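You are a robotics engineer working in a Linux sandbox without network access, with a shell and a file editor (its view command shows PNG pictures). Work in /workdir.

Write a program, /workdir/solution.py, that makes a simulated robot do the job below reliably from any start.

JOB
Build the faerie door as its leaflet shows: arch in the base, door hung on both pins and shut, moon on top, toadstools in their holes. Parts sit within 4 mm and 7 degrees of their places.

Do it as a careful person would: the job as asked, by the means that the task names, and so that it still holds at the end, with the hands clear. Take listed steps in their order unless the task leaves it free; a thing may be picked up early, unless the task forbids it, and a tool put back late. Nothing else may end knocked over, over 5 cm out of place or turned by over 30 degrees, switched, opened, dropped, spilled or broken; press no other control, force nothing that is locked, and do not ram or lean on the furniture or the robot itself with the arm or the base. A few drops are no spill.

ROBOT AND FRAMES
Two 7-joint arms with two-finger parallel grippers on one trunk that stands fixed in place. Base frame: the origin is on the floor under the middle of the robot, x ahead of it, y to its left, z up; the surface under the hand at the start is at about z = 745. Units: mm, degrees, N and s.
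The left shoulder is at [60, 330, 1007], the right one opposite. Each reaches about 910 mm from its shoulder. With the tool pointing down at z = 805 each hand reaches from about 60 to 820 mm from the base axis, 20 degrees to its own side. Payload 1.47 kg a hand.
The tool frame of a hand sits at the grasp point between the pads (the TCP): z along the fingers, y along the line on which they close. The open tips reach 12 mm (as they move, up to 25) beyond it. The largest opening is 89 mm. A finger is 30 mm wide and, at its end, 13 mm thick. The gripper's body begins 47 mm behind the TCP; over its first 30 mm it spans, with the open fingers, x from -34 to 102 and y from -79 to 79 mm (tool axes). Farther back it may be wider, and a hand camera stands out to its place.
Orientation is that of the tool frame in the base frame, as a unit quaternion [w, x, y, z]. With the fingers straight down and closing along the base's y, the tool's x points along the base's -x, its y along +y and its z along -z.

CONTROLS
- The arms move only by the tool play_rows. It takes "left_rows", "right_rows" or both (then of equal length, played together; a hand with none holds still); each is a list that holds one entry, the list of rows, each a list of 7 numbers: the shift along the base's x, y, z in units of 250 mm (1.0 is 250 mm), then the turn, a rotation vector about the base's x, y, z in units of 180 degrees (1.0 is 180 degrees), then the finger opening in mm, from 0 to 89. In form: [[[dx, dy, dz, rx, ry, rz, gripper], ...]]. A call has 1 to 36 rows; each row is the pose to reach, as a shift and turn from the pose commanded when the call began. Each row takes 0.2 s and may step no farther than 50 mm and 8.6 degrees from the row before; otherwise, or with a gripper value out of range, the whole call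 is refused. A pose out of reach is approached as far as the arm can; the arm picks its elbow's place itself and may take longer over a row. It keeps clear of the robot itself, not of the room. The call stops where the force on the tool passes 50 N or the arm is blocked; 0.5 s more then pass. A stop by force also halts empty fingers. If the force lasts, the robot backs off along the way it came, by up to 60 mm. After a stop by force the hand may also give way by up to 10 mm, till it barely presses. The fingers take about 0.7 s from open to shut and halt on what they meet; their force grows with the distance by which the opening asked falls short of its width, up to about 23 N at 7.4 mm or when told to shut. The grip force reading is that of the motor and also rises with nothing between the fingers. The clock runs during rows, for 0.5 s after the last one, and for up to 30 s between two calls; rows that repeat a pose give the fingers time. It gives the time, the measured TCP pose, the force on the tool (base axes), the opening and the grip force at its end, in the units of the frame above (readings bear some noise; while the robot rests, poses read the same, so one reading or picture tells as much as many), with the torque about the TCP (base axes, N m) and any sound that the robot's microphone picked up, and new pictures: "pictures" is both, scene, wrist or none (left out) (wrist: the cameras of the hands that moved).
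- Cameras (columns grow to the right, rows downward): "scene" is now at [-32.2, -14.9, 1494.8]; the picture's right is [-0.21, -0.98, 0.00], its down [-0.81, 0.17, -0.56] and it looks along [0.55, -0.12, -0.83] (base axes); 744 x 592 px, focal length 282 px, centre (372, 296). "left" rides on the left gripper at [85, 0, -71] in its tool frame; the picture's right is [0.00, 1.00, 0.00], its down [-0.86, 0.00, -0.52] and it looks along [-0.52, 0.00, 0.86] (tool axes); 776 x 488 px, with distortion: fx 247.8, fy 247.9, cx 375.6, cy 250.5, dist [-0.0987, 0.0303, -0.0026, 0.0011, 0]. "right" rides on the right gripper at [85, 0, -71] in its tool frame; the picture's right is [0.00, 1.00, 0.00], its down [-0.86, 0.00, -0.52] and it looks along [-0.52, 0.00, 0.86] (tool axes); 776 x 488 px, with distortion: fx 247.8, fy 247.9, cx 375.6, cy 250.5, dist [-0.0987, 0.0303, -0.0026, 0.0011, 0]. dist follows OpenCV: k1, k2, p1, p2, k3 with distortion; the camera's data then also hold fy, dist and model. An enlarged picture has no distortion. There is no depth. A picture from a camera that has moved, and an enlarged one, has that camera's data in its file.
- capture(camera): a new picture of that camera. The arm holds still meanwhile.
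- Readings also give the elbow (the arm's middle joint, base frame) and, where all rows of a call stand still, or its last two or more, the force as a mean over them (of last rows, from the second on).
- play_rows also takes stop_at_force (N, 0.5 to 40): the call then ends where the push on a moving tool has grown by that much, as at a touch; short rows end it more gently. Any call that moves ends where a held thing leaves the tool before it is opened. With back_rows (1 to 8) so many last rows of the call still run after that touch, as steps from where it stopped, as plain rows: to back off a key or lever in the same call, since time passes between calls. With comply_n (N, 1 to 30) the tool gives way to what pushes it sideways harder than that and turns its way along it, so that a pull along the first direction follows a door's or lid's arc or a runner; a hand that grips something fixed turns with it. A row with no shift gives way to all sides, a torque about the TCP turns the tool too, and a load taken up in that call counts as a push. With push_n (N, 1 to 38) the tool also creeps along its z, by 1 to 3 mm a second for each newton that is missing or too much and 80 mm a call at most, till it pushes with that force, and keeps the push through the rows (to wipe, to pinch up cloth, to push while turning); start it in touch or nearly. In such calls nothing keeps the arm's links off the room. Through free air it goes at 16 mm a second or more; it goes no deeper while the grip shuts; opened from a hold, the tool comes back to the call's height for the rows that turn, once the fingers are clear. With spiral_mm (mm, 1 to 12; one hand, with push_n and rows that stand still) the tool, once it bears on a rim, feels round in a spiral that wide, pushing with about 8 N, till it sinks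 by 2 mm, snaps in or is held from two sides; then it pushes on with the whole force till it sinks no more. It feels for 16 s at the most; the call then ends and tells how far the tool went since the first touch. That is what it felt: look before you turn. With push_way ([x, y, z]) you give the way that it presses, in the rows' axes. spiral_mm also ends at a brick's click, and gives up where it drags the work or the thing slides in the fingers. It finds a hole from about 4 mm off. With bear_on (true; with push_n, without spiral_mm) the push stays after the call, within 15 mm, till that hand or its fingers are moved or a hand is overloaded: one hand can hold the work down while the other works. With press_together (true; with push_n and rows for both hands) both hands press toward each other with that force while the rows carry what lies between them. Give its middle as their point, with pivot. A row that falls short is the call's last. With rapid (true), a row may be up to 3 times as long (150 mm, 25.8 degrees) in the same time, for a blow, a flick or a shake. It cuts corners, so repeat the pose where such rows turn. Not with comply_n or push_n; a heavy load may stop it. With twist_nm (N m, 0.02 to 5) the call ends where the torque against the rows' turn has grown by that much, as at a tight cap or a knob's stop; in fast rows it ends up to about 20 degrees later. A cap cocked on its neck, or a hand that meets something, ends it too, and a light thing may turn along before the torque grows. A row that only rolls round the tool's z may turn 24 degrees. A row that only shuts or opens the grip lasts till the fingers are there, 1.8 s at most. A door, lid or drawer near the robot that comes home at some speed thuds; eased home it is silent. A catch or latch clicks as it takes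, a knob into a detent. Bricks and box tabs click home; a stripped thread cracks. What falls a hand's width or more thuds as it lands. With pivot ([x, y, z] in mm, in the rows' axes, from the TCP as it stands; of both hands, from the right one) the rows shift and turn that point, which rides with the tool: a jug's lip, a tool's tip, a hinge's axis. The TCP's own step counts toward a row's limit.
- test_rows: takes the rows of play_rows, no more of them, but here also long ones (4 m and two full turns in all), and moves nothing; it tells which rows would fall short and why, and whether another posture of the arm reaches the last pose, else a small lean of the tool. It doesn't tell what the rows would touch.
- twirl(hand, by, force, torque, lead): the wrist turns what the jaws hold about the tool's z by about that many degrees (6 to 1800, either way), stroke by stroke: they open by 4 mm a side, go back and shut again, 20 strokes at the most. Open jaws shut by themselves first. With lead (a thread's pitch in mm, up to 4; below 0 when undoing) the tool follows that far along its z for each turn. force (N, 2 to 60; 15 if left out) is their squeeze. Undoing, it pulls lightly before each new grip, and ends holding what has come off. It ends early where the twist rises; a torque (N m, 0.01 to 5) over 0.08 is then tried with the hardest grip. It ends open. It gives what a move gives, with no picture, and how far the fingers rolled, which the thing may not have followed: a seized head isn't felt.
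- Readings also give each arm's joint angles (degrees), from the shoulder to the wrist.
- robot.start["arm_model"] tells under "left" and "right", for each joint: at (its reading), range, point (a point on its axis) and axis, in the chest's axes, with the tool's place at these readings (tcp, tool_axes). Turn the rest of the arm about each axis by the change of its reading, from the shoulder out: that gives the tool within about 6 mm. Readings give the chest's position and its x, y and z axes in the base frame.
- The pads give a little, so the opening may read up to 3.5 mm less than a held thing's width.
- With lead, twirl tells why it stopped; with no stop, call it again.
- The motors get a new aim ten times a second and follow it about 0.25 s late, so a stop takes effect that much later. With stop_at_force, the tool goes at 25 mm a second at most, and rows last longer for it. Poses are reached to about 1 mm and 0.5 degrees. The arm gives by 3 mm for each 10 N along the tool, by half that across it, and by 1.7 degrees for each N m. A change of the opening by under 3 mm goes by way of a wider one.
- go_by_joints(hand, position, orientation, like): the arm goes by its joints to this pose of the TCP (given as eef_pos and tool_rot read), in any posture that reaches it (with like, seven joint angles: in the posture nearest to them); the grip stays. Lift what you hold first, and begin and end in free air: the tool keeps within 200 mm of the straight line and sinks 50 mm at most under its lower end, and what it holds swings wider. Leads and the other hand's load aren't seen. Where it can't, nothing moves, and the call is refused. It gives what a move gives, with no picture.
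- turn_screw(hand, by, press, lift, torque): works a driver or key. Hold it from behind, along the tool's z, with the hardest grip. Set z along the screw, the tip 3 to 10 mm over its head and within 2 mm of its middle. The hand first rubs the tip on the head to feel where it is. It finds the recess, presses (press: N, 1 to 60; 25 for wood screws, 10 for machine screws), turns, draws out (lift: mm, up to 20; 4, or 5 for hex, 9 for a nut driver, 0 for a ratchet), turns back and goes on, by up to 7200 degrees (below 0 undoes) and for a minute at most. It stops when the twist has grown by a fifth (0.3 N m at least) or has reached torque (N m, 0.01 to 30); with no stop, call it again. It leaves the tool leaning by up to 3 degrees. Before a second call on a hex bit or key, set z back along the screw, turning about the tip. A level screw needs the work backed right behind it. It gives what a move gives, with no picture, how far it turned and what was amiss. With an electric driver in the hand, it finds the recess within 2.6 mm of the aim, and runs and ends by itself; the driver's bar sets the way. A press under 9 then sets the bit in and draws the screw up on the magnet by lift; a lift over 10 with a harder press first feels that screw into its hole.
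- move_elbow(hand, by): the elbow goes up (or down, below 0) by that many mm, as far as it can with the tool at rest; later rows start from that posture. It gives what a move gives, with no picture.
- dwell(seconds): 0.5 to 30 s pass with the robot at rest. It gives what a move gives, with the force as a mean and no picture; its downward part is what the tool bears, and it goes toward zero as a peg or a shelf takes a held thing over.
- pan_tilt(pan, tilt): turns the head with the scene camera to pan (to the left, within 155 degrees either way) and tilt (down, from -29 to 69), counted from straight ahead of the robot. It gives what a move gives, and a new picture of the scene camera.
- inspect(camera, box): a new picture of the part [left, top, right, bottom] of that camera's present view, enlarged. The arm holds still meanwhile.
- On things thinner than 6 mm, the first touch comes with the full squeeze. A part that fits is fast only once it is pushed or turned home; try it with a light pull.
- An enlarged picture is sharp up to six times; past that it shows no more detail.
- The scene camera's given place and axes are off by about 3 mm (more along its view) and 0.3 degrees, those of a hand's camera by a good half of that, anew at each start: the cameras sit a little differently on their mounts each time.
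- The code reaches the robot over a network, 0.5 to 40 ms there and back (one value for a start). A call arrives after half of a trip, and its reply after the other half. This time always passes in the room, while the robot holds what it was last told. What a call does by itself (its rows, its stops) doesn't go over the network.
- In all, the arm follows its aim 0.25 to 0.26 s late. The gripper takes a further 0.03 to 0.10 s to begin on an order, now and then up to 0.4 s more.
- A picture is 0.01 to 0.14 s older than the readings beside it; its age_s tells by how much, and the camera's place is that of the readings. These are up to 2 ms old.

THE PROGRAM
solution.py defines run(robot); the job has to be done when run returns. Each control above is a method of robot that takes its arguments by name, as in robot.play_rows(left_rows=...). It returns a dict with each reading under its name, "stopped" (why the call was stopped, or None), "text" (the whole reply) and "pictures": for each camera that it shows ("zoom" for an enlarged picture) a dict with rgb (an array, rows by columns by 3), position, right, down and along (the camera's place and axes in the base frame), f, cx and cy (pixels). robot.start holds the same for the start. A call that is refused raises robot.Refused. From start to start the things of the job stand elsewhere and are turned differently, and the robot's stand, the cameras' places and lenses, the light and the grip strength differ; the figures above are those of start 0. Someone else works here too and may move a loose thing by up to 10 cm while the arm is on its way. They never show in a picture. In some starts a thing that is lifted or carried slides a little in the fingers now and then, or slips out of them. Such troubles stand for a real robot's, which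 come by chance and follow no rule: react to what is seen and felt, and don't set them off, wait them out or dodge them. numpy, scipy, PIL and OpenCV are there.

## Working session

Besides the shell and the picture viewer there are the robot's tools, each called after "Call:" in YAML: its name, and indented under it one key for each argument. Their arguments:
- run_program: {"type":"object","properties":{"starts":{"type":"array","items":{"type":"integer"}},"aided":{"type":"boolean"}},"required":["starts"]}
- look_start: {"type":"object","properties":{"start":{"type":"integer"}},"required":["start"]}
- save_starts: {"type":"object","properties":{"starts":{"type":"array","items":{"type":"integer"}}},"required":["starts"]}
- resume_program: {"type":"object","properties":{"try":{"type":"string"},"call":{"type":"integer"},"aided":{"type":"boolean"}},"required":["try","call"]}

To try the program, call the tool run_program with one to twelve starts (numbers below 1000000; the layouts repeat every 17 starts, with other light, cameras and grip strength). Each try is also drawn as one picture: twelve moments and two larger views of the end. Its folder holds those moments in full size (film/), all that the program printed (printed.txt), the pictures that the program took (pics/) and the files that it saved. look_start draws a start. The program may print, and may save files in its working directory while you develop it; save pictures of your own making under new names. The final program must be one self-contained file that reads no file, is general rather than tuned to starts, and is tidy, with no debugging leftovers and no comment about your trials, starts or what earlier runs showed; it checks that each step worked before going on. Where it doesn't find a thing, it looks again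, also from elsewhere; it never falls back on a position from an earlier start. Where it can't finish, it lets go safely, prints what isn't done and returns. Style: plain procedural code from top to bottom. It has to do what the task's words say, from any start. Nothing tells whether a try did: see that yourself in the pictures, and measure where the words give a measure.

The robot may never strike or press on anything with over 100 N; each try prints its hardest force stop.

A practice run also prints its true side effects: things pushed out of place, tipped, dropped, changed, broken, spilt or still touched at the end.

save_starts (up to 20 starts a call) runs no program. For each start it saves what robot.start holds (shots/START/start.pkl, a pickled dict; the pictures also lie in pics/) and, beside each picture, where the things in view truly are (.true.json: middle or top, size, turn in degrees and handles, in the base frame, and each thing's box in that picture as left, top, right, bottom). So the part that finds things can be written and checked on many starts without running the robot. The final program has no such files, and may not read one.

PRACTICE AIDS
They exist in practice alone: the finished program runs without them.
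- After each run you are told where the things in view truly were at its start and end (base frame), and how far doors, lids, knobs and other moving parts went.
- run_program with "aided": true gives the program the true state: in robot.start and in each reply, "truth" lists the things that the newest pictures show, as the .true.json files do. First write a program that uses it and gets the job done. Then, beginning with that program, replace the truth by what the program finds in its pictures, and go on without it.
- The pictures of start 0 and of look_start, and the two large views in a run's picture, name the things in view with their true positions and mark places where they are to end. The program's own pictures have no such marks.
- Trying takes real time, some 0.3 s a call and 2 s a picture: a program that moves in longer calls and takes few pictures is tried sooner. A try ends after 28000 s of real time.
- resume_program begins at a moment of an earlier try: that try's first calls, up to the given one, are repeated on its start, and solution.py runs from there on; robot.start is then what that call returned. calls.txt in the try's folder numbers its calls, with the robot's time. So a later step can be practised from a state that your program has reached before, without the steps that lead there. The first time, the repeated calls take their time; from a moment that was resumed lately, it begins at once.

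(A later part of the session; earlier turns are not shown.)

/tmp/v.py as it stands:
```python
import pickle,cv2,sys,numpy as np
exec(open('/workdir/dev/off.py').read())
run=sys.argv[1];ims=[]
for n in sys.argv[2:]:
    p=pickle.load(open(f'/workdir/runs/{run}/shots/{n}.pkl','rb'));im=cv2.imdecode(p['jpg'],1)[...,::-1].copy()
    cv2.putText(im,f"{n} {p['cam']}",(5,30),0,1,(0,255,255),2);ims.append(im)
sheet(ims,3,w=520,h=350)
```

View /tmp/a.png

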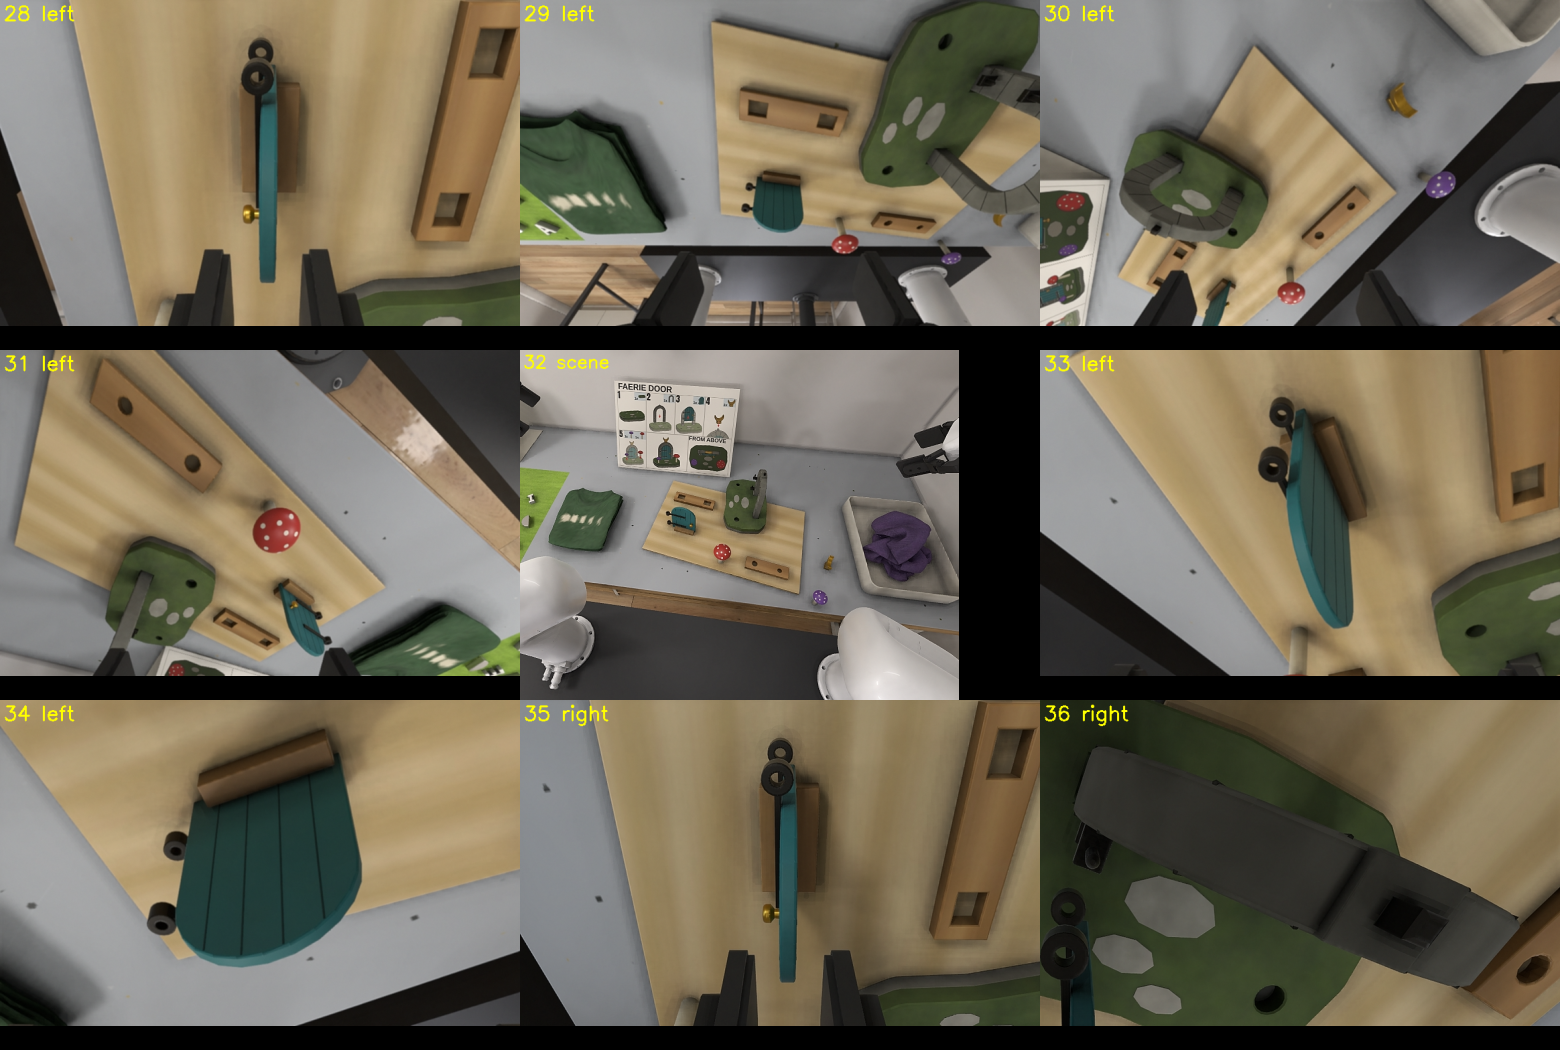

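```bash
cd /workdir && python3 /tmp/v.py 031_start100 99 100 101 102 103 107 108 110 113
```

```text
(no output)
```

View /tmp/a.png

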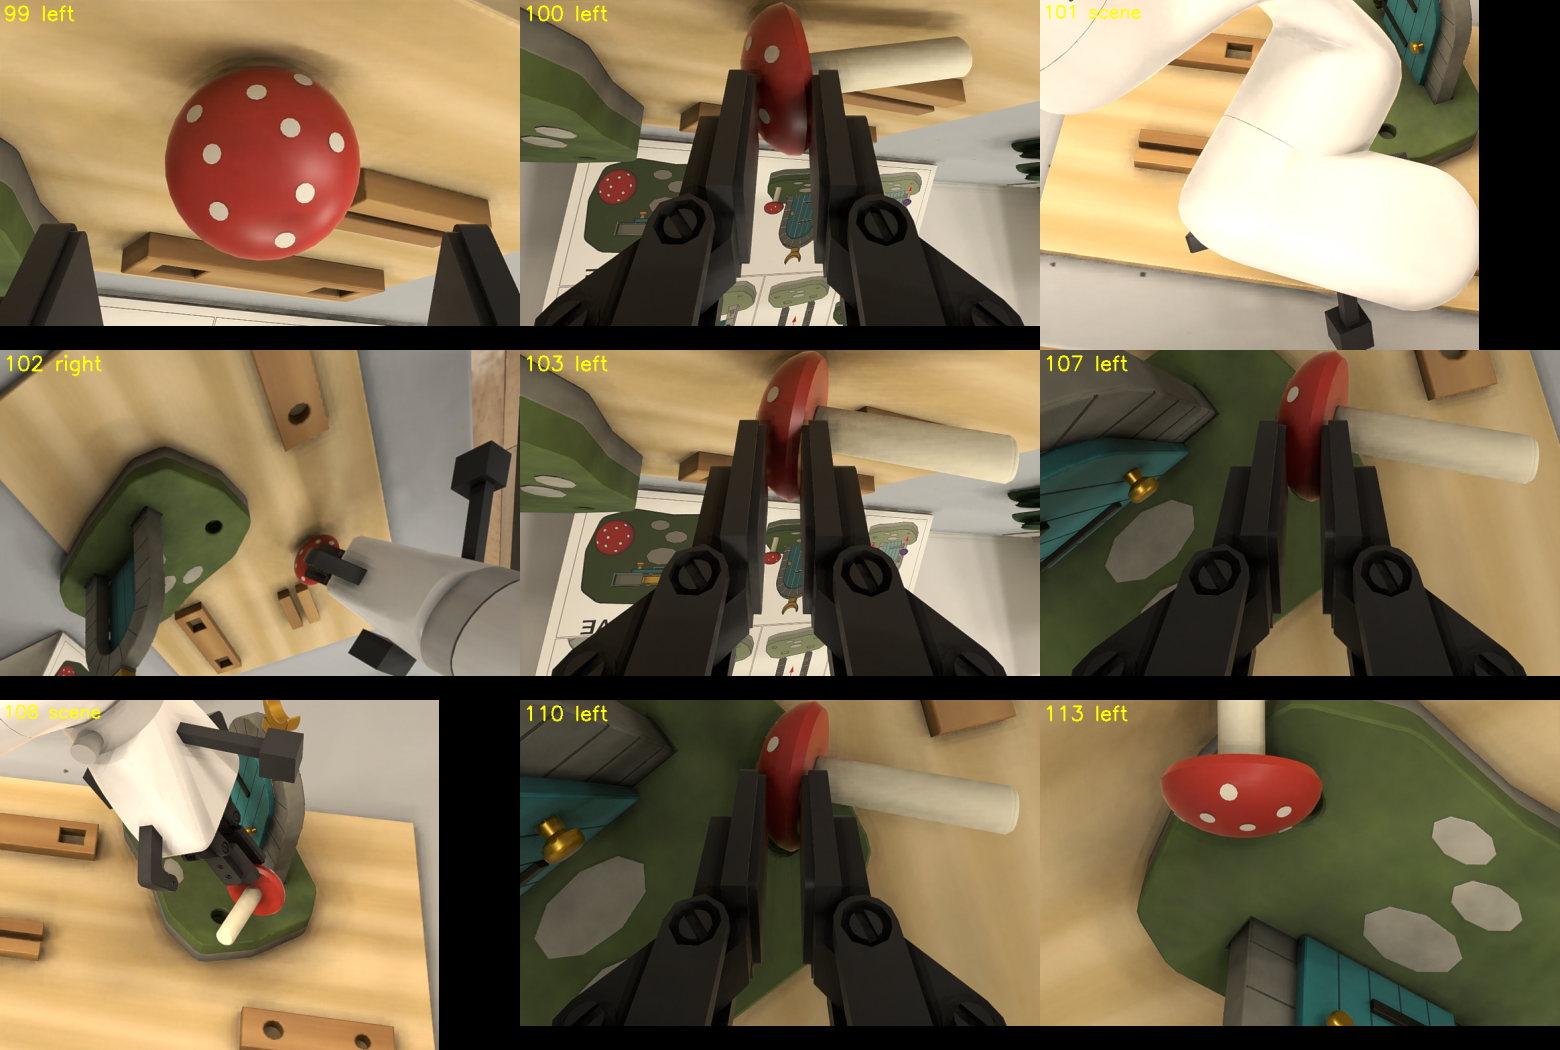

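```bash
cd /workdir && cat dev/src/30_vision.py
```

```text
# ---------------------------------------------------------------- pictures

# Hue, saturation and brightness of each paint, with the table top taken as white.
COLOURS = dict(stone=((12, 68), (0.07, 0.33), (0.15, 0.85)), teal=((155, 205), (0.27, 2), (0.12, 2)),
               gold=((30, 54), (0.64, 2), (0.15, 3)), red=((-14, 14), (0.5, 2), (0.15, 3)),
               purple=((252, 305), (0.24, 2), (0.12, 2)), moss=((64, 100), (0.27, 0.62), (0.12, 0.9)),
               wood=((20, 46), (0.27, 0.64), (0.4, 3)), iron=((-180, 540), (-1, 2), (-1, 0.27)),
               cream=((22, 62), (0.1, 0.33), (0.55, 3)), paper=((-180, 540), (-1, 0.2), (0.95, 3)),
               ink=((-180, 540), (-1, 2), (-1, 0.6)), table=((-180, 540), (-1, 0.14), (0.55, 1.5)),
               plain=((0, 0), (2, 2), (0, 0)))


def likeness(rgb, paint):
    """From 0 to 1: how much each colour looks like a paint."""
    h, s, v = np.moveaxis(cv2.cvtColor(rgb, cv2.COLOR_RGB2HSV), -1, 0)
    hues, sats, values = COLOURS[PAINTS[paint]]
    h = (h - np.mean(hues) + 180) % 360 - 180 + np.mean(hues)
    like = 1.0
    for channel, (low, high), soft in ((h, hues, 8), (s, sats, 0.07), (v, values, 0.14)):
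        like = like * np.clip(np.minimum(channel - low, high - channel) / soft + 0.5, 0, 1)
    return like.astype(np.float32)


def paint_map(shot, paint):
    if paint not in shot['maps']:
        shot['maps'][paint] = likeness(shot['rgb'], paint)
    return shot['maps'][paint]


def project(shot, points):
    """Pixels and depths of points in the base frame."""
    local = apply(inverse(shot['camera']), points)
    depth = np.maximum(local[..., 2], 1.0)
    return local[..., :2] / depth[..., None] * shot['f'] + shot['centre'], depth


def framed(shot, pixels, margin=0):
    return ((pixels >= margin) & (pixels <= np.array(shot['rgb'].shape[1::-1]) - 1 - margin)).all(axis=-1)


def lookup(image, pixels, outside=0.0):
    u, v = np.moveaxis(np.rint(np.clip(pixels, -1, 9999)).astype(int), -1, 0)
    inside = (u >= 0) & (v >= 0) & (u < image.shape[1]) & (v < image.shape[0])
    return np.where(inside, image[v * inside, u * inside], outside)


def outline_mask(shot, shape, T, grow=0):
    mask = np.zeros(shot['rgb'].shape[:2], np.uint8)
    for piece in shape['solids']:
        pixels, depth = project(shot, apply(T, piece['hull'].points))
        if depth.min() > 10:
            cv2.fillConvexPoly(mask, cv2.convexHull(np.rint(pixels).astype(np.int32)), 1)
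    return cv2.dilate(mask, np.ones((2 * grow + 1,) * 2, np.uint8)) > 0


def hidden(points, eye, things):
    """Which points lie behind one of the (shape, pose) things, seen from the eye."""
    blocked = np.zeros(len(points), bool)
    starts, ends = points + 2.0 * unit(eye - points), eye + 30.0 * unit(points - eye)
    for shape, T in things:
        middle = apply(T, shape['middle'])
        near = np.linalg.norm(np.cross(unit(points - eye), middle - eye), axis=1) < shape['radius']
        normals, offsets = shape['planes'][:, :3], shape['planes'][:, 3]
        here = apply(inverse(T), starts[near]) @ normals.T + offsets
        slope = apply(inverse(T), ends[near]) @ normals.T + offsets - here
        crossing = -here / np.where(abs(slope) < 1e-9, 1e-9, slope)
        enter = np.maximum.reduceat(np.where(slope < 0, crossing, 0), shape['starts'], axis=1).clip(0)
        leave = np.minimum.reduceat(np.where(slope >= 0, crossing, 1), shape['starts'], axis=1).clip(None, 1)
        blocked[near] |= (enter < leave).any(axis=1)
    return blocked


# ---------------------------------------------------------------- fitting a shape to pictures

def match_edges(shape, T, shot, reach, others):
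    """For each edge sample in view, the likeliest places of that edge in the picture, within reach mm."""
    edges, eye = shape['edges'], shot['camera'][:3, 3]
    towards = unit(apply(inverse(T), eye) - edges[:, :3])
    n1, n2 = edges[:, 6:9], edges[:, 9:12]
    f1, f2, bend = (n1 * towards).sum(axis=1), (n2 * towards).sum(axis=1), (n1 * n2).sum(axis=1)
    border = (f1 * f2 < 0) | ((bend > 0.9999) & (f1 > 0.2))
    crease = (bend < 0.6) & (np.minimum(f1, f2) > 0.15) & (reach < 3)
    points = apply(T, edges[:, :3])
    end_on = abs((edges[:, 3:6] * towards).sum(axis=1)) >= 0.97
    use = (border | crease) & ~end_on & framed(shot, project(shot, points)[0], 4)
    use[use] = ~hidden(points[use], eye, [(shape, T), *others, *shot['hands']])
    edges, points, border = edges[use], points[use], border[use]
    if not len(edges):
        return None
    pixels, depth = project(shot, points)
    along = unit(project(shot, points + 0.1 * edges[:, 3:6] @ T[:3, :3].T)[0] - pixels)
    across = along[:, ::-1] * (1, -1)
    outward = project(shot, points + 0.1 * edges[:, 12:15] @ T[:3, :3].T)[0] - pixels
    across *= np.where((across * outward).sum(axis=1) < 0, -1, 1)[:, None]
    pitch = np.maximum(reach * shot['f'] / depth / 14, 0.6)
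    offsets = pitch[:, None] * np.arange(-18, 19)
    profile = 0
    for aside in (-1.5, 0, 1.5):
        grid = ((pixels + aside * along)[:, None] + offsets[..., None] * across[:, None]).astype(np.float32)
        profile = profile + cv2.remap(shot['rgb'], grid, None, cv2.INTER_LINEAR, borderMode=cv2.BORDER_REPLICATE) / 3
    like = np.zeros(offsets.shape, np.float32)
    for paint in np.unique(edges[:, 15]).astype(int):
        like[edges[:, 15] == paint] = likeness(profile[edges[:, 15] == paint], paint)
    rise = np.linalg.norm(profile[:, 5:-3] - profile[:, 3:-5], axis=2)
    contrast = rise / (profile[:, 4:-4].mean(axis=2) + 0.15)
    ends_here = like[:, :-8] * (1 - like[:, 8:])
    worth = contrast ** 2 / (contrast ** 2 + 0.12 ** 2) * np.where(border[:, None], 0.25 + 0.75 * ends_here, 0.3)
    before, peak, after = rise[:, :-2], rise[:, 1:-1], rise[:, 2:]
    strength = np.sqrt(peak / (peak.max(axis=1, keepdims=True) + 1e-6))
    worth = worth[:, 1:-1] * ((peak >= before) & (peak > after)) * strength
    place = offsets[:, 5:-5] + pitch[:, None] * (after - before) / (2 * np.maximum(2 * peak - before - after, 1e-6))
    best = np.argsort(-worth, axis=1)[:, :3]
    return dict(shot=shot, local=edges[:, :3], across=across, border=border, worth=np.take_along_axis(worth, best, 1),
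                place=np.take_along_axis(place, best, 1) + (pixels * across).sum(axis=1)[:, None])


def misfits(match, T, spread):
    """Each sample's distance to its best match in mm, that match's weight, and the way to move it there."""
    shot, across = match['shot'], match['across']
    points = apply(T, match['local'])
    pixels, depth = project(shot, points)
    miss = (match['place'] - (pixels * across).sum(axis=1)[:, None]) * (depth / shot['f'])[:, None]
    spread = np.maximum(spread, 0.6 * depth / shot['f'])[:, None]
    weight = match['worth'] / (1 + (miss / spread) ** 2) ** 2
    pick = np.arange(len(miss)), weight.argmax(axis=1)
    ways = np.c_[across, -((pixels - shot['centre']) * across).sum(axis=1) / shot['f']] @ shot['camera'][:3, :3].T
    return miss[pick], weight[pick], points, ways


def fit(shape, T, shots, reaches=(6, 3, 1.5), doubt=(20, 20, 20, 20, 20, 20), axes=np.eye(3), others=(), mount=0):
    """Moves a shape from T till its edges lie on those in the pictures.

    doubt says how far T may be off along and about the given axes. With mount over 0, the camera's
    place on its mount is fitted too. Gives the pose, the share of edges that were met, and the mount's correction.
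    """
    frame = np.kron(np.eye(2), axes)
    prior = np.diag(np.r_[np.zeros(6), 1 / (mount * np.array([2, 2, 3, 0.2, 0.2, 0.2]) + 1e-4) ** 2])
    prior[:6, :6] = frame @ np.diag(1 / np.array(doubt, float) ** 2) @ frame.T
    if 'round' in shape:
        prior[3:6, 3:6] += 100 * np.outer(T[:3, 2], T[:3, 2])
    moved, matches, correction = np.zeros(12), [], np.eye(4)
    cameras, shots = [shot['camera'] for shot in shots], [dict(shot) for shot in shots]
    for reach in reaches:
        matches = [m for m in (match_edges(shape, T, shot, reach, others) for shot in shots) if m]
        for spread in reach * np.array([0.8, 0.55, 0.4, 0.3, 0.25]):
            middle = apply(T, shape['middle'])
            normal, pull = prior.copy(), -prior @ moved
            for match in matches:
                miss, weight, points, ways = misfits(match, T, spread)
                eye, axes_of_camera = match['shot']['camera'][:3, 3], match['shot']['camera'][:3, :3]
                J = np.c_[ways, np.radians(np.cross(points - middle, ways)), -ways @ axes_of_camera,
                          -np.radians(np.cross(points - eye, ways)) @ axes_of_camera]
                normal += J.T * weight @ J / 0.7 ** 2
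                pull += J.T * weight @ miss / 0.7 ** 2
            step = np.linalg.solve(normal, pull)
            moved += step
            T = pose(middle + step[:3], turn(step[3:6])) @ shifted(T, -middle)
            correction = pose(moved[6:9], turn(moved[9:]))
            for shot, camera in zip(shots, cameras):
                shot['camera'] = camera @ correction
    met = [misfits(match, T, 0.6)[1][match['border']] for match in matches]
    met = np.concatenate(met + [np.zeros(5)])
    return T, float(np.minimum(met * 2, 1).mean()), correction


def colour_share(shape, T, shots, others, paint):
    """The share of the visible skin with this paint that shows it in the pictures; a half if none is visible."""
    skin = shape['skin'][shape['skin'][:, 6] == paint][:400]
    points, met, seen = apply(T, skin[:, :3]), 1, 2
    for shot in shots:
        eye, pixels = shot['camera'][:3, 3], project(shot, points)[0]
        facing = (skin[:, 3:6] @ T[:3, :3].T * unit(eye - points)).sum(axis=1).clip(0) * framed(shot, pixels)
        facing[facing > 0] *= ~hidden(points[facing > 0], eye, [(shape, T), *others, *shot['hands']])
        met, seen = met + facing @ lookup(paint_map(shot, paint), pixels), seen + facing.sum()
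    return float(met / seen)


# ---------------------------------------------------------------- searching pictures for a shape

def evidence(shape, shot, others):
    """For each paint of a shape: 1 where the picture shows it, -1 where it shows that the shape is not there."""
    maps = np.array([paint_map(shot, paint) for paint in np.unique(painted(shape)[:, 6]).astype(int)])
    if 'backdrop' in shape:  # the board and the table round it: any other colour may be a thing that stands on them
        return maps - maps[::-1]
    against = 1 - maps.max(axis=0)
    for other, T in [*others, *shot['hands']]:
        against[outline_mask(shot, other, T, 2)] = 0
    return maps - against


def painted(shape):
    return shape['skin'][shape['skin'][:, 6] != PAINTS.index('plain')]


def shrunk(image, shot, mm):
    """A picture averaged over cells some mm wide and framed with zeros, and the cells' width in pixels."""
    cell = max(1, round(mm * shot['f'] / shot['range']))
    rows, columns = np.array(image.shape) // cell
    small = cv2.resize(image[:rows * cell, :columns * cell], (columns, rows), interpolation=cv2.INTER_AREA)
    return np.pad(cv2.blur(small, (3, 3)), 1), cell


def coverage(skin, layers, Rs, ps, shots, maps):
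    """How well skin points would cover their paints in the pictures, for many poses at once."""
    total, points = 0, np.float32(np.c_[skin[:, :3], np.ones(len(skin))].T)
    for shot, (images, cell) in zip(shots, maps):
        (u0, v0), f, (_, rows, columns) = (shot['centre'] + 0.5) / cell + 1, shot['f'] / cell, images.shape
        lens = np.array([[f, 0, u0], [0, f, v0], [0, 0, 1]]) @ shot['camera'][:3, :3].T
        away = ps - shot['camera'][:3, 3]
        matrices = np.float32(lens @ np.concatenate([Rs, away[..., None]], axis=2)).transpose(1, 0, 2)
        u, v, depth = (matrices.reshape(-1, 4) @ points).reshape(3, len(ps), -1)
        near = 1 / np.maximum(depth, 20)
        cells = (v * near).clip(0, rows - 1).astype('i4') * columns + (u * near).clip(0, columns - 1).astype('i4')
        facing = np.float32(np.einsum('pi,pij->pj', -unit(away), Rs)) @ np.float32(skin[:, 3:6].T)
        weight = facing.clip(0) * np.minimum(np.float32(shot['range']) * near, 1.3) ** 2
        total = total + (images.take(cells + layers * rows * columns) * weight).sum(axis=1)
    return 4 * total / len(skin) / len(shots)


def climb(shape, Rs, ps, shots, others, shifts=np.eye(3), turns=np.eye(3)):
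    """Improves many guesses by random steps along and about the given axes; gives the best that differ."""
    middle = (ps + Rs @ shape['middle']).mean(axis=0)
    shots = [dict(shot, range=np.linalg.norm(shot['camera'][:3, 3] - middle)) for shot in shots]
    sharp, skin = [evidence(shape, shot, others) for shot in shots], painted(shape)
    layers = np.unique(skin[:, 6], return_inverse=True)[1]
    for scale, keep, count in ((0.25, 160, 70), (0.12, 60, 120), (0.06, 30, 200), (0.025, 30, 400)):
        mm = scale * shape['radius']
        maps = [[shrunk(image, shot, mm / 5) for image in images] for shot, images in zip(shots, sharp)]
        maps = [(np.array([image for image, _ in pairs]), pairs[0][1]) for pairs in maps]
        scores = coverage(skin[:count], layers[:count], Rs, ps, shots, maps)
        for size in (1.3, 1, 0.5) * 4:
            spin = Rotation.from_rotvec(RANDOM.normal(0, 1.2 * size * scale, (len(ps), len(turns))) @ turns).as_matrix()
            shift = RANDOM.normal(0, 0.7 * size * mm, (len(ps), len(shifts))) @ shifts
            new_Rs, new_ps = spin @ Rs, ps + (Rs - spin @ Rs) @ shape['middle'] + shift
            new = coverage(skin[:count], layers[:count], new_Rs, new_ps, shots, maps)
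            better = new > scores
            Rs, ps = np.where(better[:, None, None], new_Rs, Rs), np.where(better[:, None], new_ps, ps)
            scores = np.maximum(new, scores)
        order = np.argsort(-scores)[:keep]
        Rs, ps, scores = Rs[order], ps[order], scores[order]
    best = []
    for R, p, score in zip(Rs, ps, scores):
        if all(np.linalg.norm(p - T[:3, 3]) > 0.3 * shape['radius'] or angle(R[:, 2], T[:3, 2]) > 25 for T, _ in best):
            best.append((pose(p, R), float(score)))
    return best[:3]


def colour_spots(shape, shots, points, others, most):
    """The points where the pictures agree best on a patch of the shape's colour."""
    score, seen = np.zeros(len(points)), np.full(len(points), 0.5)
    for shot in shots:
        like, pixels = paint_map(shot, shape['paint']), project(shot, points)[0]
        scale = shot['f'] / np.linalg.norm(shot['camera'][:3, 3] - points.mean(axis=0))
        spot, around = (cv2.blur(like, (2 * round(mm * scale) + 1,) * 2) for mm in (6, 1.5 * shape['radius']))
        open_view = ~np.any([outline_mask(shot, *thing) for thing in [*others, *shot['hands']]], axis=0)
        score += lookup(spot - around, pixels)
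        seen += lookup(np.maximum(open_view, like), pixels)
    score, spots = score / seen, []
    while len(spots) < most and score.max() > 0.15:
        spots.append(points[score.argmax()])
        score[np.linalg.norm(points - spots[-1], axis=1) < 1.3 * shape['radius']] = 0
    return spots
```

```bash
cd /workdir && cat dev/src/50_looking.py
```

```text
# ---------------------------------------------------------------- looking

PARTS = ('arch', 'door', 'moon', 'red', 'purple')
FREE = (20, 20, 20, 20, 20, 20)  # the doubt about a thing that may lie anyhow: along and about x, y and z
FLAT = (20, 20, 0.01, 0.002, 0.002, 10)  # the doubt about a thing that stands flat at a known height
FIXED = (0.001,) * 6
YAWS = dict(base=(-180, 180), board=(-175, -5), leaflet=(-125, -55), tray=(-110, -70))  # how each may be turned
# The turn that leaves a part's outline much the same, and the paint that gives it away.
REVERSED = dict(arch=(pose(R=turn(Z, 180)), 'iron'), door=(pose(R=turn(Z, 180)), 'iron'),
                red=(pose(128 * Z, turn(X, 180)), 'cream'), purple=(pose(98 * Z, turn(X, 180)), 'cream'))
WHITE = {}  # for each camera: the table's colour
MOUNT = {}  # for each camera: its pose on the hand, or the correction of its given pose on the head


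def camera_pose(picture):
    left, _, right = np.linalg.svd(np.array([picture['right'], picture['down'], picture['along']]).T)
    return pose(picture['position'], left @ right)


def camera_now(camera):
    return (STATE['scene'] if camera == 'scene' else tool(camera)) @ MOUNT[camera]


def robot_parts():
    """The hands and the links of the arms, which may hide things."""
    parts = [(hand_shape(round(STATE[hand + '_grip_width'])), tool(hand)) for hand in HANDS]
    for hand in HANDS:
        top, elbow, wrist = forward(hand, joints(hand))[1][[1, 3, 5]]
        for a, b in ((elbow, top), (wrist, elbow)):
            parts.append((ARM_LINK, pose(a, turn(unit(np.cross(Z, b - a)), angle(Z, b - a)))))
    return parts


def photograph(camera, points, margin=15):
    """An enlarged picture of the points, with some mm around them; a camera's first one takes in more of the table."""
    lens, margin = STATE['robot'].start['pictures'][camera], margin + 25 * (camera not in WHITE)
    local = apply(inverse(camera_now(camera)), points)
    depth = np.maximum(local[:, 2:], 40)
    flat = np.vstack([(local[:, :2] + side * margin) / depth for side in (-1, 1)]).clip(-1.3, 1.3)
    k1, k2 = lens.get('dist', (0, 0))[:2]
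    r2 = (flat ** 2).sum(axis=1, keepdims=True)
    size = np.array(lens['rgb'].shape[1::-1])
    pixels = (flat * (1 + k1 * r2 + k2 * r2 ** 2) * lens['f'] + (lens['cx'], lens['cy'])).clip(0, size)
    half = size / 2 * np.clip((np.ptp(pixels, axis=0) / size).max(), 1 / 6, 1)
    centre = np.clip((pixels.min(axis=0) + pixels.max(axis=0)) / 2, half, size - half)
    box = np.rint([*(centre - half), *(centre + half)]).astype(int).tolist()
    picture = command('inspect', camera=camera, box=box)['pictures']['zoom']
    shot = dict(rgb=cv2.GaussianBlur(np.float32(picture['rgb']), (0, 0), 0.8), f=picture['f'], maps={},
                camera=camera_now(camera), centre=np.array([picture['cx'], picture['cy']]) - 0.5, hands=robot_parts())
    if camera not in WHITE:
        WHITE[camera] = table_colour(shot)
    shot['rgb'] /= WHITE[camera]
    return shot


def table_colour(shot):
    """The table's colour in a picture: the greyest beside the board, and of that the half least like wood."""
    grid = apply(WORLD['table'], list(product(range(-450, 451, 10), range(-220, 221, 10), (0,))))
    grid = grid[framed(shot, project(shot, grid)[0])]
    covers = [(SHAPES[name], WORLD[name]) for name in ('board', 'base') if name in WORLD] + shot['hands']
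    bare = grid[~hidden(grid, shot['camera'][:3, 3], covers)]
    u, v = np.rint(project(shot, bare if len(bare) > 30 else grid)[0]).astype(int).T
    colours = shot['rgb'][v, u] + 1
    greyness = colours.min(axis=1) / colours.max(axis=1)
    colours = colours[greyness >= min(0.7, np.percentile(greyness, 85))]
    warmth = colours[:, 0] / colours[:, 2]
    colours = colours[warmth <= np.median(warmth)]
    return np.median(colours[colours.sum(axis=1) >= np.percentile(colours.sum(axis=1), 30)], axis=0)


def corners(name, T=None):
    return apply(WORLD[name] if T is None else T, SHAPES[name]['corners'])


def note(name, T):
    """Keeps a thing's newly measured pose. The parts seated on it have moved along."""
    for part in PARTS:
        if homes(part)[0]['host'] == name and at_home(part):
            note(part, T @ inverse(WORLD[name]) @ WORLD[part])
    WORLD[name] = T


def things_beside(name):
    return [n for n in WORLD if n != name and n not in ZONES]


def in_the_way(name, supports=True):
    """The other things that may hide some of this one."""
    names = PARTS + (('base', 'board') if supports else ())
    return ([(SHAPES[n], WORLD[n]) for n in names if n != name and n in WORLD]
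            + [(SHAPES[n], tool(hand) @ G) for hand, (n, G) in HELD.items() if n != name])


def viewpoint(hand, middle, distance, sights, name=None, lean=10):
    """Takes the hand to where its camera sees the middle from a new side. Gives whether it could."""
    lens, now, options = MOUNT[hand][:3, 3], joints(hand), []
    spot = lens + distance * np.array([-0.36, 0, 0.93])
    probes = apply(WORLD[name], painted(SHAPES[name])[:60, :3]) if name in WORLD else middle[None]
    for yaw, tilt, back in product(range(0, 360, 30), (-15, 0, 15, 30, 45), (0, 50, 110)):
        R = turn(Z, yaw) @ DOWN @ turn(Y, -tilt)
        T = pose(middle - R @ (spot + back * unit(spot - lens)), R)
        sight = unit(apply(T, lens) - middle)
        sameness = max([0] + [45 - angle(sight, earlier) for earlier in sights])
        options.append((sameness + 0.15 * back + 0.4 * abs(tilt - lean), T, sight))
    options.sort(key=lambda option: option[0])
    scored = []
    for cost, T, sight in options:
        if scored and cost > min(score[0] for score in scored) and len(scored) > 5:
            break
        q = posture(hand, T)
        if q is not None and room(hand, T, q, 89, HELD.get(hand)) > 12:
            covered = hidden(probes, apply(T, lens), in_the_way(name, False)).mean()
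            scored.append((cost + 0.05 * abs(q - now).max() + 60 * covered, T, sight))
    for _, T, sight in sorted(scored, key=lambda score: score[0])[:4]:
        if travel(hand, T):
            sights.append(sight)
            return True
    return False


def views(hand, name, leans, margin=20):
    """Pictures of a thing from several sides."""
    shape, sights = SHAPES[name], []
    middle, distance = apply(WORLD[name], shape['middle']), 165 + 0.9 * shape['radius']
    return [photograph(hand, corners(name), margin) for lean in leans
            if viewpoint(hand, middle, distance, sights, name, lean)]


def nearest_hand(point):
    """The hand to look with: the one that is out already, unless the point is far from it."""
    def cost(hand):
        distance = np.linalg.norm((point - shoulder(hand))[:2])
        return max(distance, 600) + 0.1 * distance + 60 * parked(hand)
    return min(HANDS, key=cost)


def close_views(name, leans=(10, 10), margin=20):
    """Like views, with the nearest hand, or with the other where that one finds no way."""
    hand = nearest_hand(WORLD[name][:3, 3])
    return views(hand, name, leans, margin) or views(other_hand(hand), name, leans, margin)


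def best_of(*found):
    """The surest of some (pose, sureness) pairs."""
    return max(found, key=lambda candidate: candidate[1])


def measure(name, T, shots, reaches=(6, 3, 1.5, 1), doubt=FREE, axes=np.eye(3)):
    """Fits a thing to pictures. Gives its pose, and from 0 to 1 how sure it is that the thing is there."""
    others = in_the_way(name)
    T, met, _ = fit(SHAPES[name], T, shots, reaches, doubt, axes, others)
    return T, met * min(1, colour_share(SHAPES[name], T, shots, others, SHAPES[name]['paint']) / 0.7)


def measure_part(name, T, shots, reaches=(6, 3, 1.5, 1)):
    """Like measure, but where a part looks much the same turned round, it finds out which way round it is."""
    if name not in REVERSED:
        return measure(name, T, shots, reaches, FLAT if name == 'base' else FREE)
    reverse, paint = REVERSED[name]
    found = [measure(name, guess, shots, reaches) for guess in (T, T @ reverse)]
    signs = [0.5 * colour_share(SHAPES[name], T, shots, in_the_way(name), PAINTS.index(paint)) + 0.3 * rests(name, T)
             for T, _ in found]
    return found[np.argmax([sure + sign for (_, sure), sign in zip(found, signs)])]


def measure_host(host, shots):
    """Sees whether a thing that parts go into is still in its place, and just where. The arch may lean."""
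    leans, rocking = ((-5, 0, 5), 0.3) if host == 'arch' else ((), 0.01)
    doubt, found = (1, 1, 0.15, rocking, rocking, 0.5), []
    for guess in [WORLD[host]] + [upright(WORLD[host]) @ pose(R=turn(X, lean)) for lean in leans]:
        if all(sure < 0.5 for _, sure in found):
            found += [measure(host, guess, shots, reaches, doubt) for reaches in ((3, 2, 1), (10, 6, 3, 2, 1))]
    T, sure = best_of(*found)
    if sure > 0.25:
        note(host, T)
    return sure > 0.25


def check_host(name, shots):
    """If a part is near its seat, measures its host and sets the pictures right by it."""
    home = homes(name)[0] if name in PARTS else None
    if home and home['host'] in WORLD and np.linalg.norm((WORLD[name] - raised(home, 0))[:3, 3]) < 100:
        if measure_host(home['host'], shots):
            for shot in shots:
                align(shot, home['host'], (3, 1.5, 1), 0.5)


def align(shot, name, reaches, doubt):
    """Corrects a picture's camera by a thing whose pose is known. Gives the correction and the share of edges met."""
    _, met, correction = fit(SHAPES[name], WORLD[name], [shot], reaches, FIXED, others=in_the_way(name), mount=doubt)
    shot['camera'] = shot['camera'] @ correction
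    return correction, met


def rests(name, T):
    """Whether a part at T would touch something, and sink into nothing that is surely there but its own seat."""
    points, home = apply(T, SHAPES[name]['points']), homes(name)[0]
    gap = {n: least_gap(SHAPES[n], WORLD[n], points) for n in ('table', *things_beside(name))}
    allowed = dict(table=6, leaflet=8, base=5, **{n: 5 for n in PARTS[:PARTS.index(name)] if at_home(n)})
    if home['host'] in WORLD and np.linalg.norm((T - raised(home, -home['depth']))[:3, 3]) < 15:
        allowed[home['host']] = 30
    return min(gap.values()) < 8 and all(gap.get(n, 0) > -depth for n, depth in allowed.items())


def search(name, shots, points):
    """The likeliest pose of a part near any of the points, however it lies, and how sure that is."""
    shape, others, found = SHAPES[name], in_the_way(name, False), [(None, 0)]
    skin = shape['skin'][shape['skin'][:, 6] == shape['paint'], :3]
    if 'leaflet' in WORLD:
        points = points[gaps(SHAPES['leaflet'], apply(inverse(WORLD['leaflet']), points)) > 6]
    for spot in colour_spots(shape, shots, points, others, 5):
        Rs = Rotation.from_quat(RANDOM.normal(size=(1500, 4))).as_matrix()
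        ps = spot - np.einsum('nij,nj->ni', Rs, RANDOM.choice(skin, len(Rs)))
        for guess, _ in climb(shape, Rs, ps, shots, others):
            T, sure = measure_part(name, guess, shots, (8, 4, 2, 1.5))
            found.append((T, sure * (1 if rests(name, T) else 0.4)))
        if max(sure for _, sure in found) > 0.5:
            break
    return best_of(*found)


def search_flat(name, shots, z, region):
    """The likeliest pose of a thing that stands flat at height z, and how sure that is."""
    yaws = YAWS[name]
    Rs = np.array([turn(Z, yaw) for yaw in RANDOM.uniform(*yaws, 2500)])
    ps = RANDOM.uniform((*region[0], z), (*region[1], z), (len(Rs), 3))
    found = []
    for guess, score in climb(SHAPES[name], Rs, ps, shots, in_the_way(name, False), np.array([X, Y]), np.array([Z])):
        for spin in (0, 180):
            T = guess @ pose(R=turn(Z, spin))
            if yaws[0] <= np.degrees(np.arctan2(T[1, 0], T[0, 0])) <= yaws[1]:
                T, sure = measure(name, T, shots, (16, 8, 4, 2), FLAT)
                found.append((T, sure * min(1, max(score, 0) / 0.6)))
    return best_of(*found, (None, 0))


def search_furniture(name, shots):
    """The board lies on the table and the base on the board; the leaflet stands behind them."""
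    x, _, z = WORLD['table'][:3, 3]
    near, far = (x + 150, x + 450) if name == 'leaflet' else (280, 800)
    return search_flat(name, shots, z + 9 * (name == 'base'), ((near, -480), (far, 480)))


def grid_around(T, half_width, half_depth, step=8):
    """Points over the table around a pose."""
    xs, ys = np.arange(-half_width, half_width + 1, step), np.arange(-half_depth, half_depth + 1, step)
    return apply(T, list(product(xs, ys, (6, 16, 35, 60, 80, 120))))


def set_board(T):
    WORLD.update(board=T, table=T, clutter=pose(T[:3, 3]))


def scene_picture(pan, tilt):
    """Both arms out of the way, and the table as the head sees it."""
    for hand in HANDS:
        park(hand)
    STATE['scene'] = camera_pose(command('pan_tilt', pan=pan, tilt=tilt)['pictures']['scene'])
    return photograph('scene', apply(WORLD['table'], list(product((-450, 450), (-250, 380), (0, 220)))), 0)


def find_furniture():
    """The board, the base and the leaflet, roughly, from the head; it looks again where it is in doubt."""
    best = dict(board=0.15, base=0.15, leaflet=0.15)
    for pan, tilt in ((0, 52), (-12, 47), (12, 56)):
        shots = [scene_picture(pan, tilt)]
        for name in best:
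            T, sure = search_furniture(name, shots)
            if sure > best[name]:
                WORLD[name], best[name] = T, sure
                if name == 'board':
                    set_board(T)
        if min(best.values()) > 0.3:
            break
    if 'board' not in WORLD or 'base' not in WORLD:
        raise Setback('the board or the base is not to be seen')


def calibration_views(hand):
    """Pictures of the base at several turns and leans of the hand, and the base's pose that suits them all."""
    for _ in range(3):
        shots, doubt = views(hand, 'base', (0, 35, 0, 35)), (20, 20, 20, 0.005, 0.005, 20)
        T, _, correction = fit(SHAPES['base'], WORLD['base'], shots, (16, 8, 4, 2, 1.5, 1), doubt, mount=1)
        corrected = [dict(shot, camera=shot['camera'] @ correction) for shot in shots]
        if len(shots) > 2 and min(measure('base', T, [shot], (1.5,), FIXED)[1] for shot in corrected) > 0.25:
            WORLD['base'] = T
            return shots, T
        WHITE.pop(hand, None)
        find_furniture()
    raise Setback(f'the {hand} camera does not see the base')


def calibrate():
    """Finds how each camera sits on its hand, and the height of the board."""
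    expected, near = WORLD['base'][2, 3], nearest_hand(WORLD['base'][:3, 3])
    seen = {hand: calibration_views(hand) for hand in (near, other_hand(near))}
    height = np.median([expected] + [T[2, 3] for _, T in seen.values()])
    for hand, (shots, T) in seen.items():
        level = shifted(T, Z * (height - T[2, 3]))
        WORLD['base'], _, correction = fit(SHAPES['base'], level, shots, (16, 8, 4, 2, 1.5, 1), FLAT, mount=1)
        MOUNT[hand] = MOUNT[hand] @ correction
    set_board(shifted(WORLD['board'], Z * (height - 9 - WORLD['board'][2, 3])))


def overview(hand):
    """Wide pictures of the board and the table around it, from above and from other sides each time."""
    shots, sights = [], [turn(Z, RANDOM.uniform(0, 360)) @ turn(Y, 20) @ Z]
    for x in (-120, 120, 0):
        middle = apply(WORLD['board'], (x, 0, 20))
        if viewpoint(hand, middle, 340, sights, lean=0):
            area = apply(WORLD['board'], list(product((x - 230, x + 230), (-220, 220), (0,))))
            shots.append(photograph(hand, area, 0))
    return shots


def confirm_furniture(name, shots):
    """Measures the board, the base or the leaflet where it was last seen, or else searches for it."""
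    T, sure = measure(name, WORLD[name], shots, (16, 8, 4, 2), FLAT) if name in WORLD else (None, 0)
    if sure < 0.3:
        T, sure = best_of((T, sure), search_furniture(name, shots))
    if sure > 0.2:
        note(name, T)


def find_parts(shots):
    """Confirms each part where it was last seen, or else searches the whole table for it."""
    for name in ('door', 'red', 'purple', 'moon', 'arch'):
        if any(name == held for held, _ in HELD.values()):
            continue
        T, sure = measure(name, WORLD[name], shots, (8, 4, 2, 1.5)) if name in WORLD else (None, 0)
        if sure < 0.4:
            T, sure = best_of((T, sure), search(name, shots, grid_around(WORLD['board'], 400, 300)))
        if sure > 0.15:
            note(name, T)


def find_tray():
    """Measures the tray, for work close to it; while in doubt, it adds pictures from other sides."""
    x, y, z = WORLD['tray'][:3, 3]
    rim, sights, shots, found = apply(WORLD['tray'], (-115, 0, 55)), [], [], [(WORLD['tray'], 0.12)]
    while len(found) < 4 and best_of(*found)[1] < 0.2:
        shots += [photograph('right', corners('tray'), 70) for _ in range(2) if viewpoint('right', rim, 330, sights)]
        found.append(search_flat('tray', shots, z, ((x - 90, y - 130), (x + 90, y + 50))) if shots else (None, 0))
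    WORLD['tray'] = best_of(*found)[0]
    WORLD['wall'] = pose(Y * min(0, WORLD['tray'][1, 3] + 430))  # the wall is no nearer than the tray's far side


def survey():
    """Looks over the whole table from a safe height."""
    for hand in HANDS:
        go_up(hand)
    WORLD['unknown'] = WORLD['table']
    shots = overview(nearest_hand(WORLD['board'][:3, 3]))
    del WORLD['unknown']
    for name in ('base', 'board'):
        confirm_furniture(name, shots)
    set_board(WORLD['board'])
    scene = scene_picture(RANDOM.uniform(-8, 8), 52)
    MOUNT['scene'] = MOUNT['scene'] @ align(scene, 'base', (16, 8, 4, 2), 1.5)[0]
    confirm_furniture('leaflet', [scene])
    find_parts(shots + [scene])


def locate(name):
    """Measures a thing from close by; if it is not where it was, looks around it and then over the whole table.

    Gives whether it was found.
    """
    for _ in range(7):
        if name in WORLD:
            before, loose, shots = WORLD[name], name in PARTS and not at_home(name), close_views(name)
            if shots:
                check_host(name, shots)
            T, sure = measure_part(name, WORLD[name], shots) if shots else (None, 0)
            if sure < 0.45 and shots and name in PARTS:
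                ground = pose((*apply(before, SHAPES[name]['middle'])[:2], WORLD['table'][2, 3]))
                T, sure = best_of((T, sure), search(name, shots, grid_around(ground, 100, 100, 5)))
            if sure > 0.3:
                note(name, T)
                if len(shots) > 1 and np.linalg.norm((corners(name) - corners(name, before)).mean(axis=0)) < 25:
                    return True
                if loose:
                    continue
        survey()
    print(f'The {name} is not to be found.')
    return False
```

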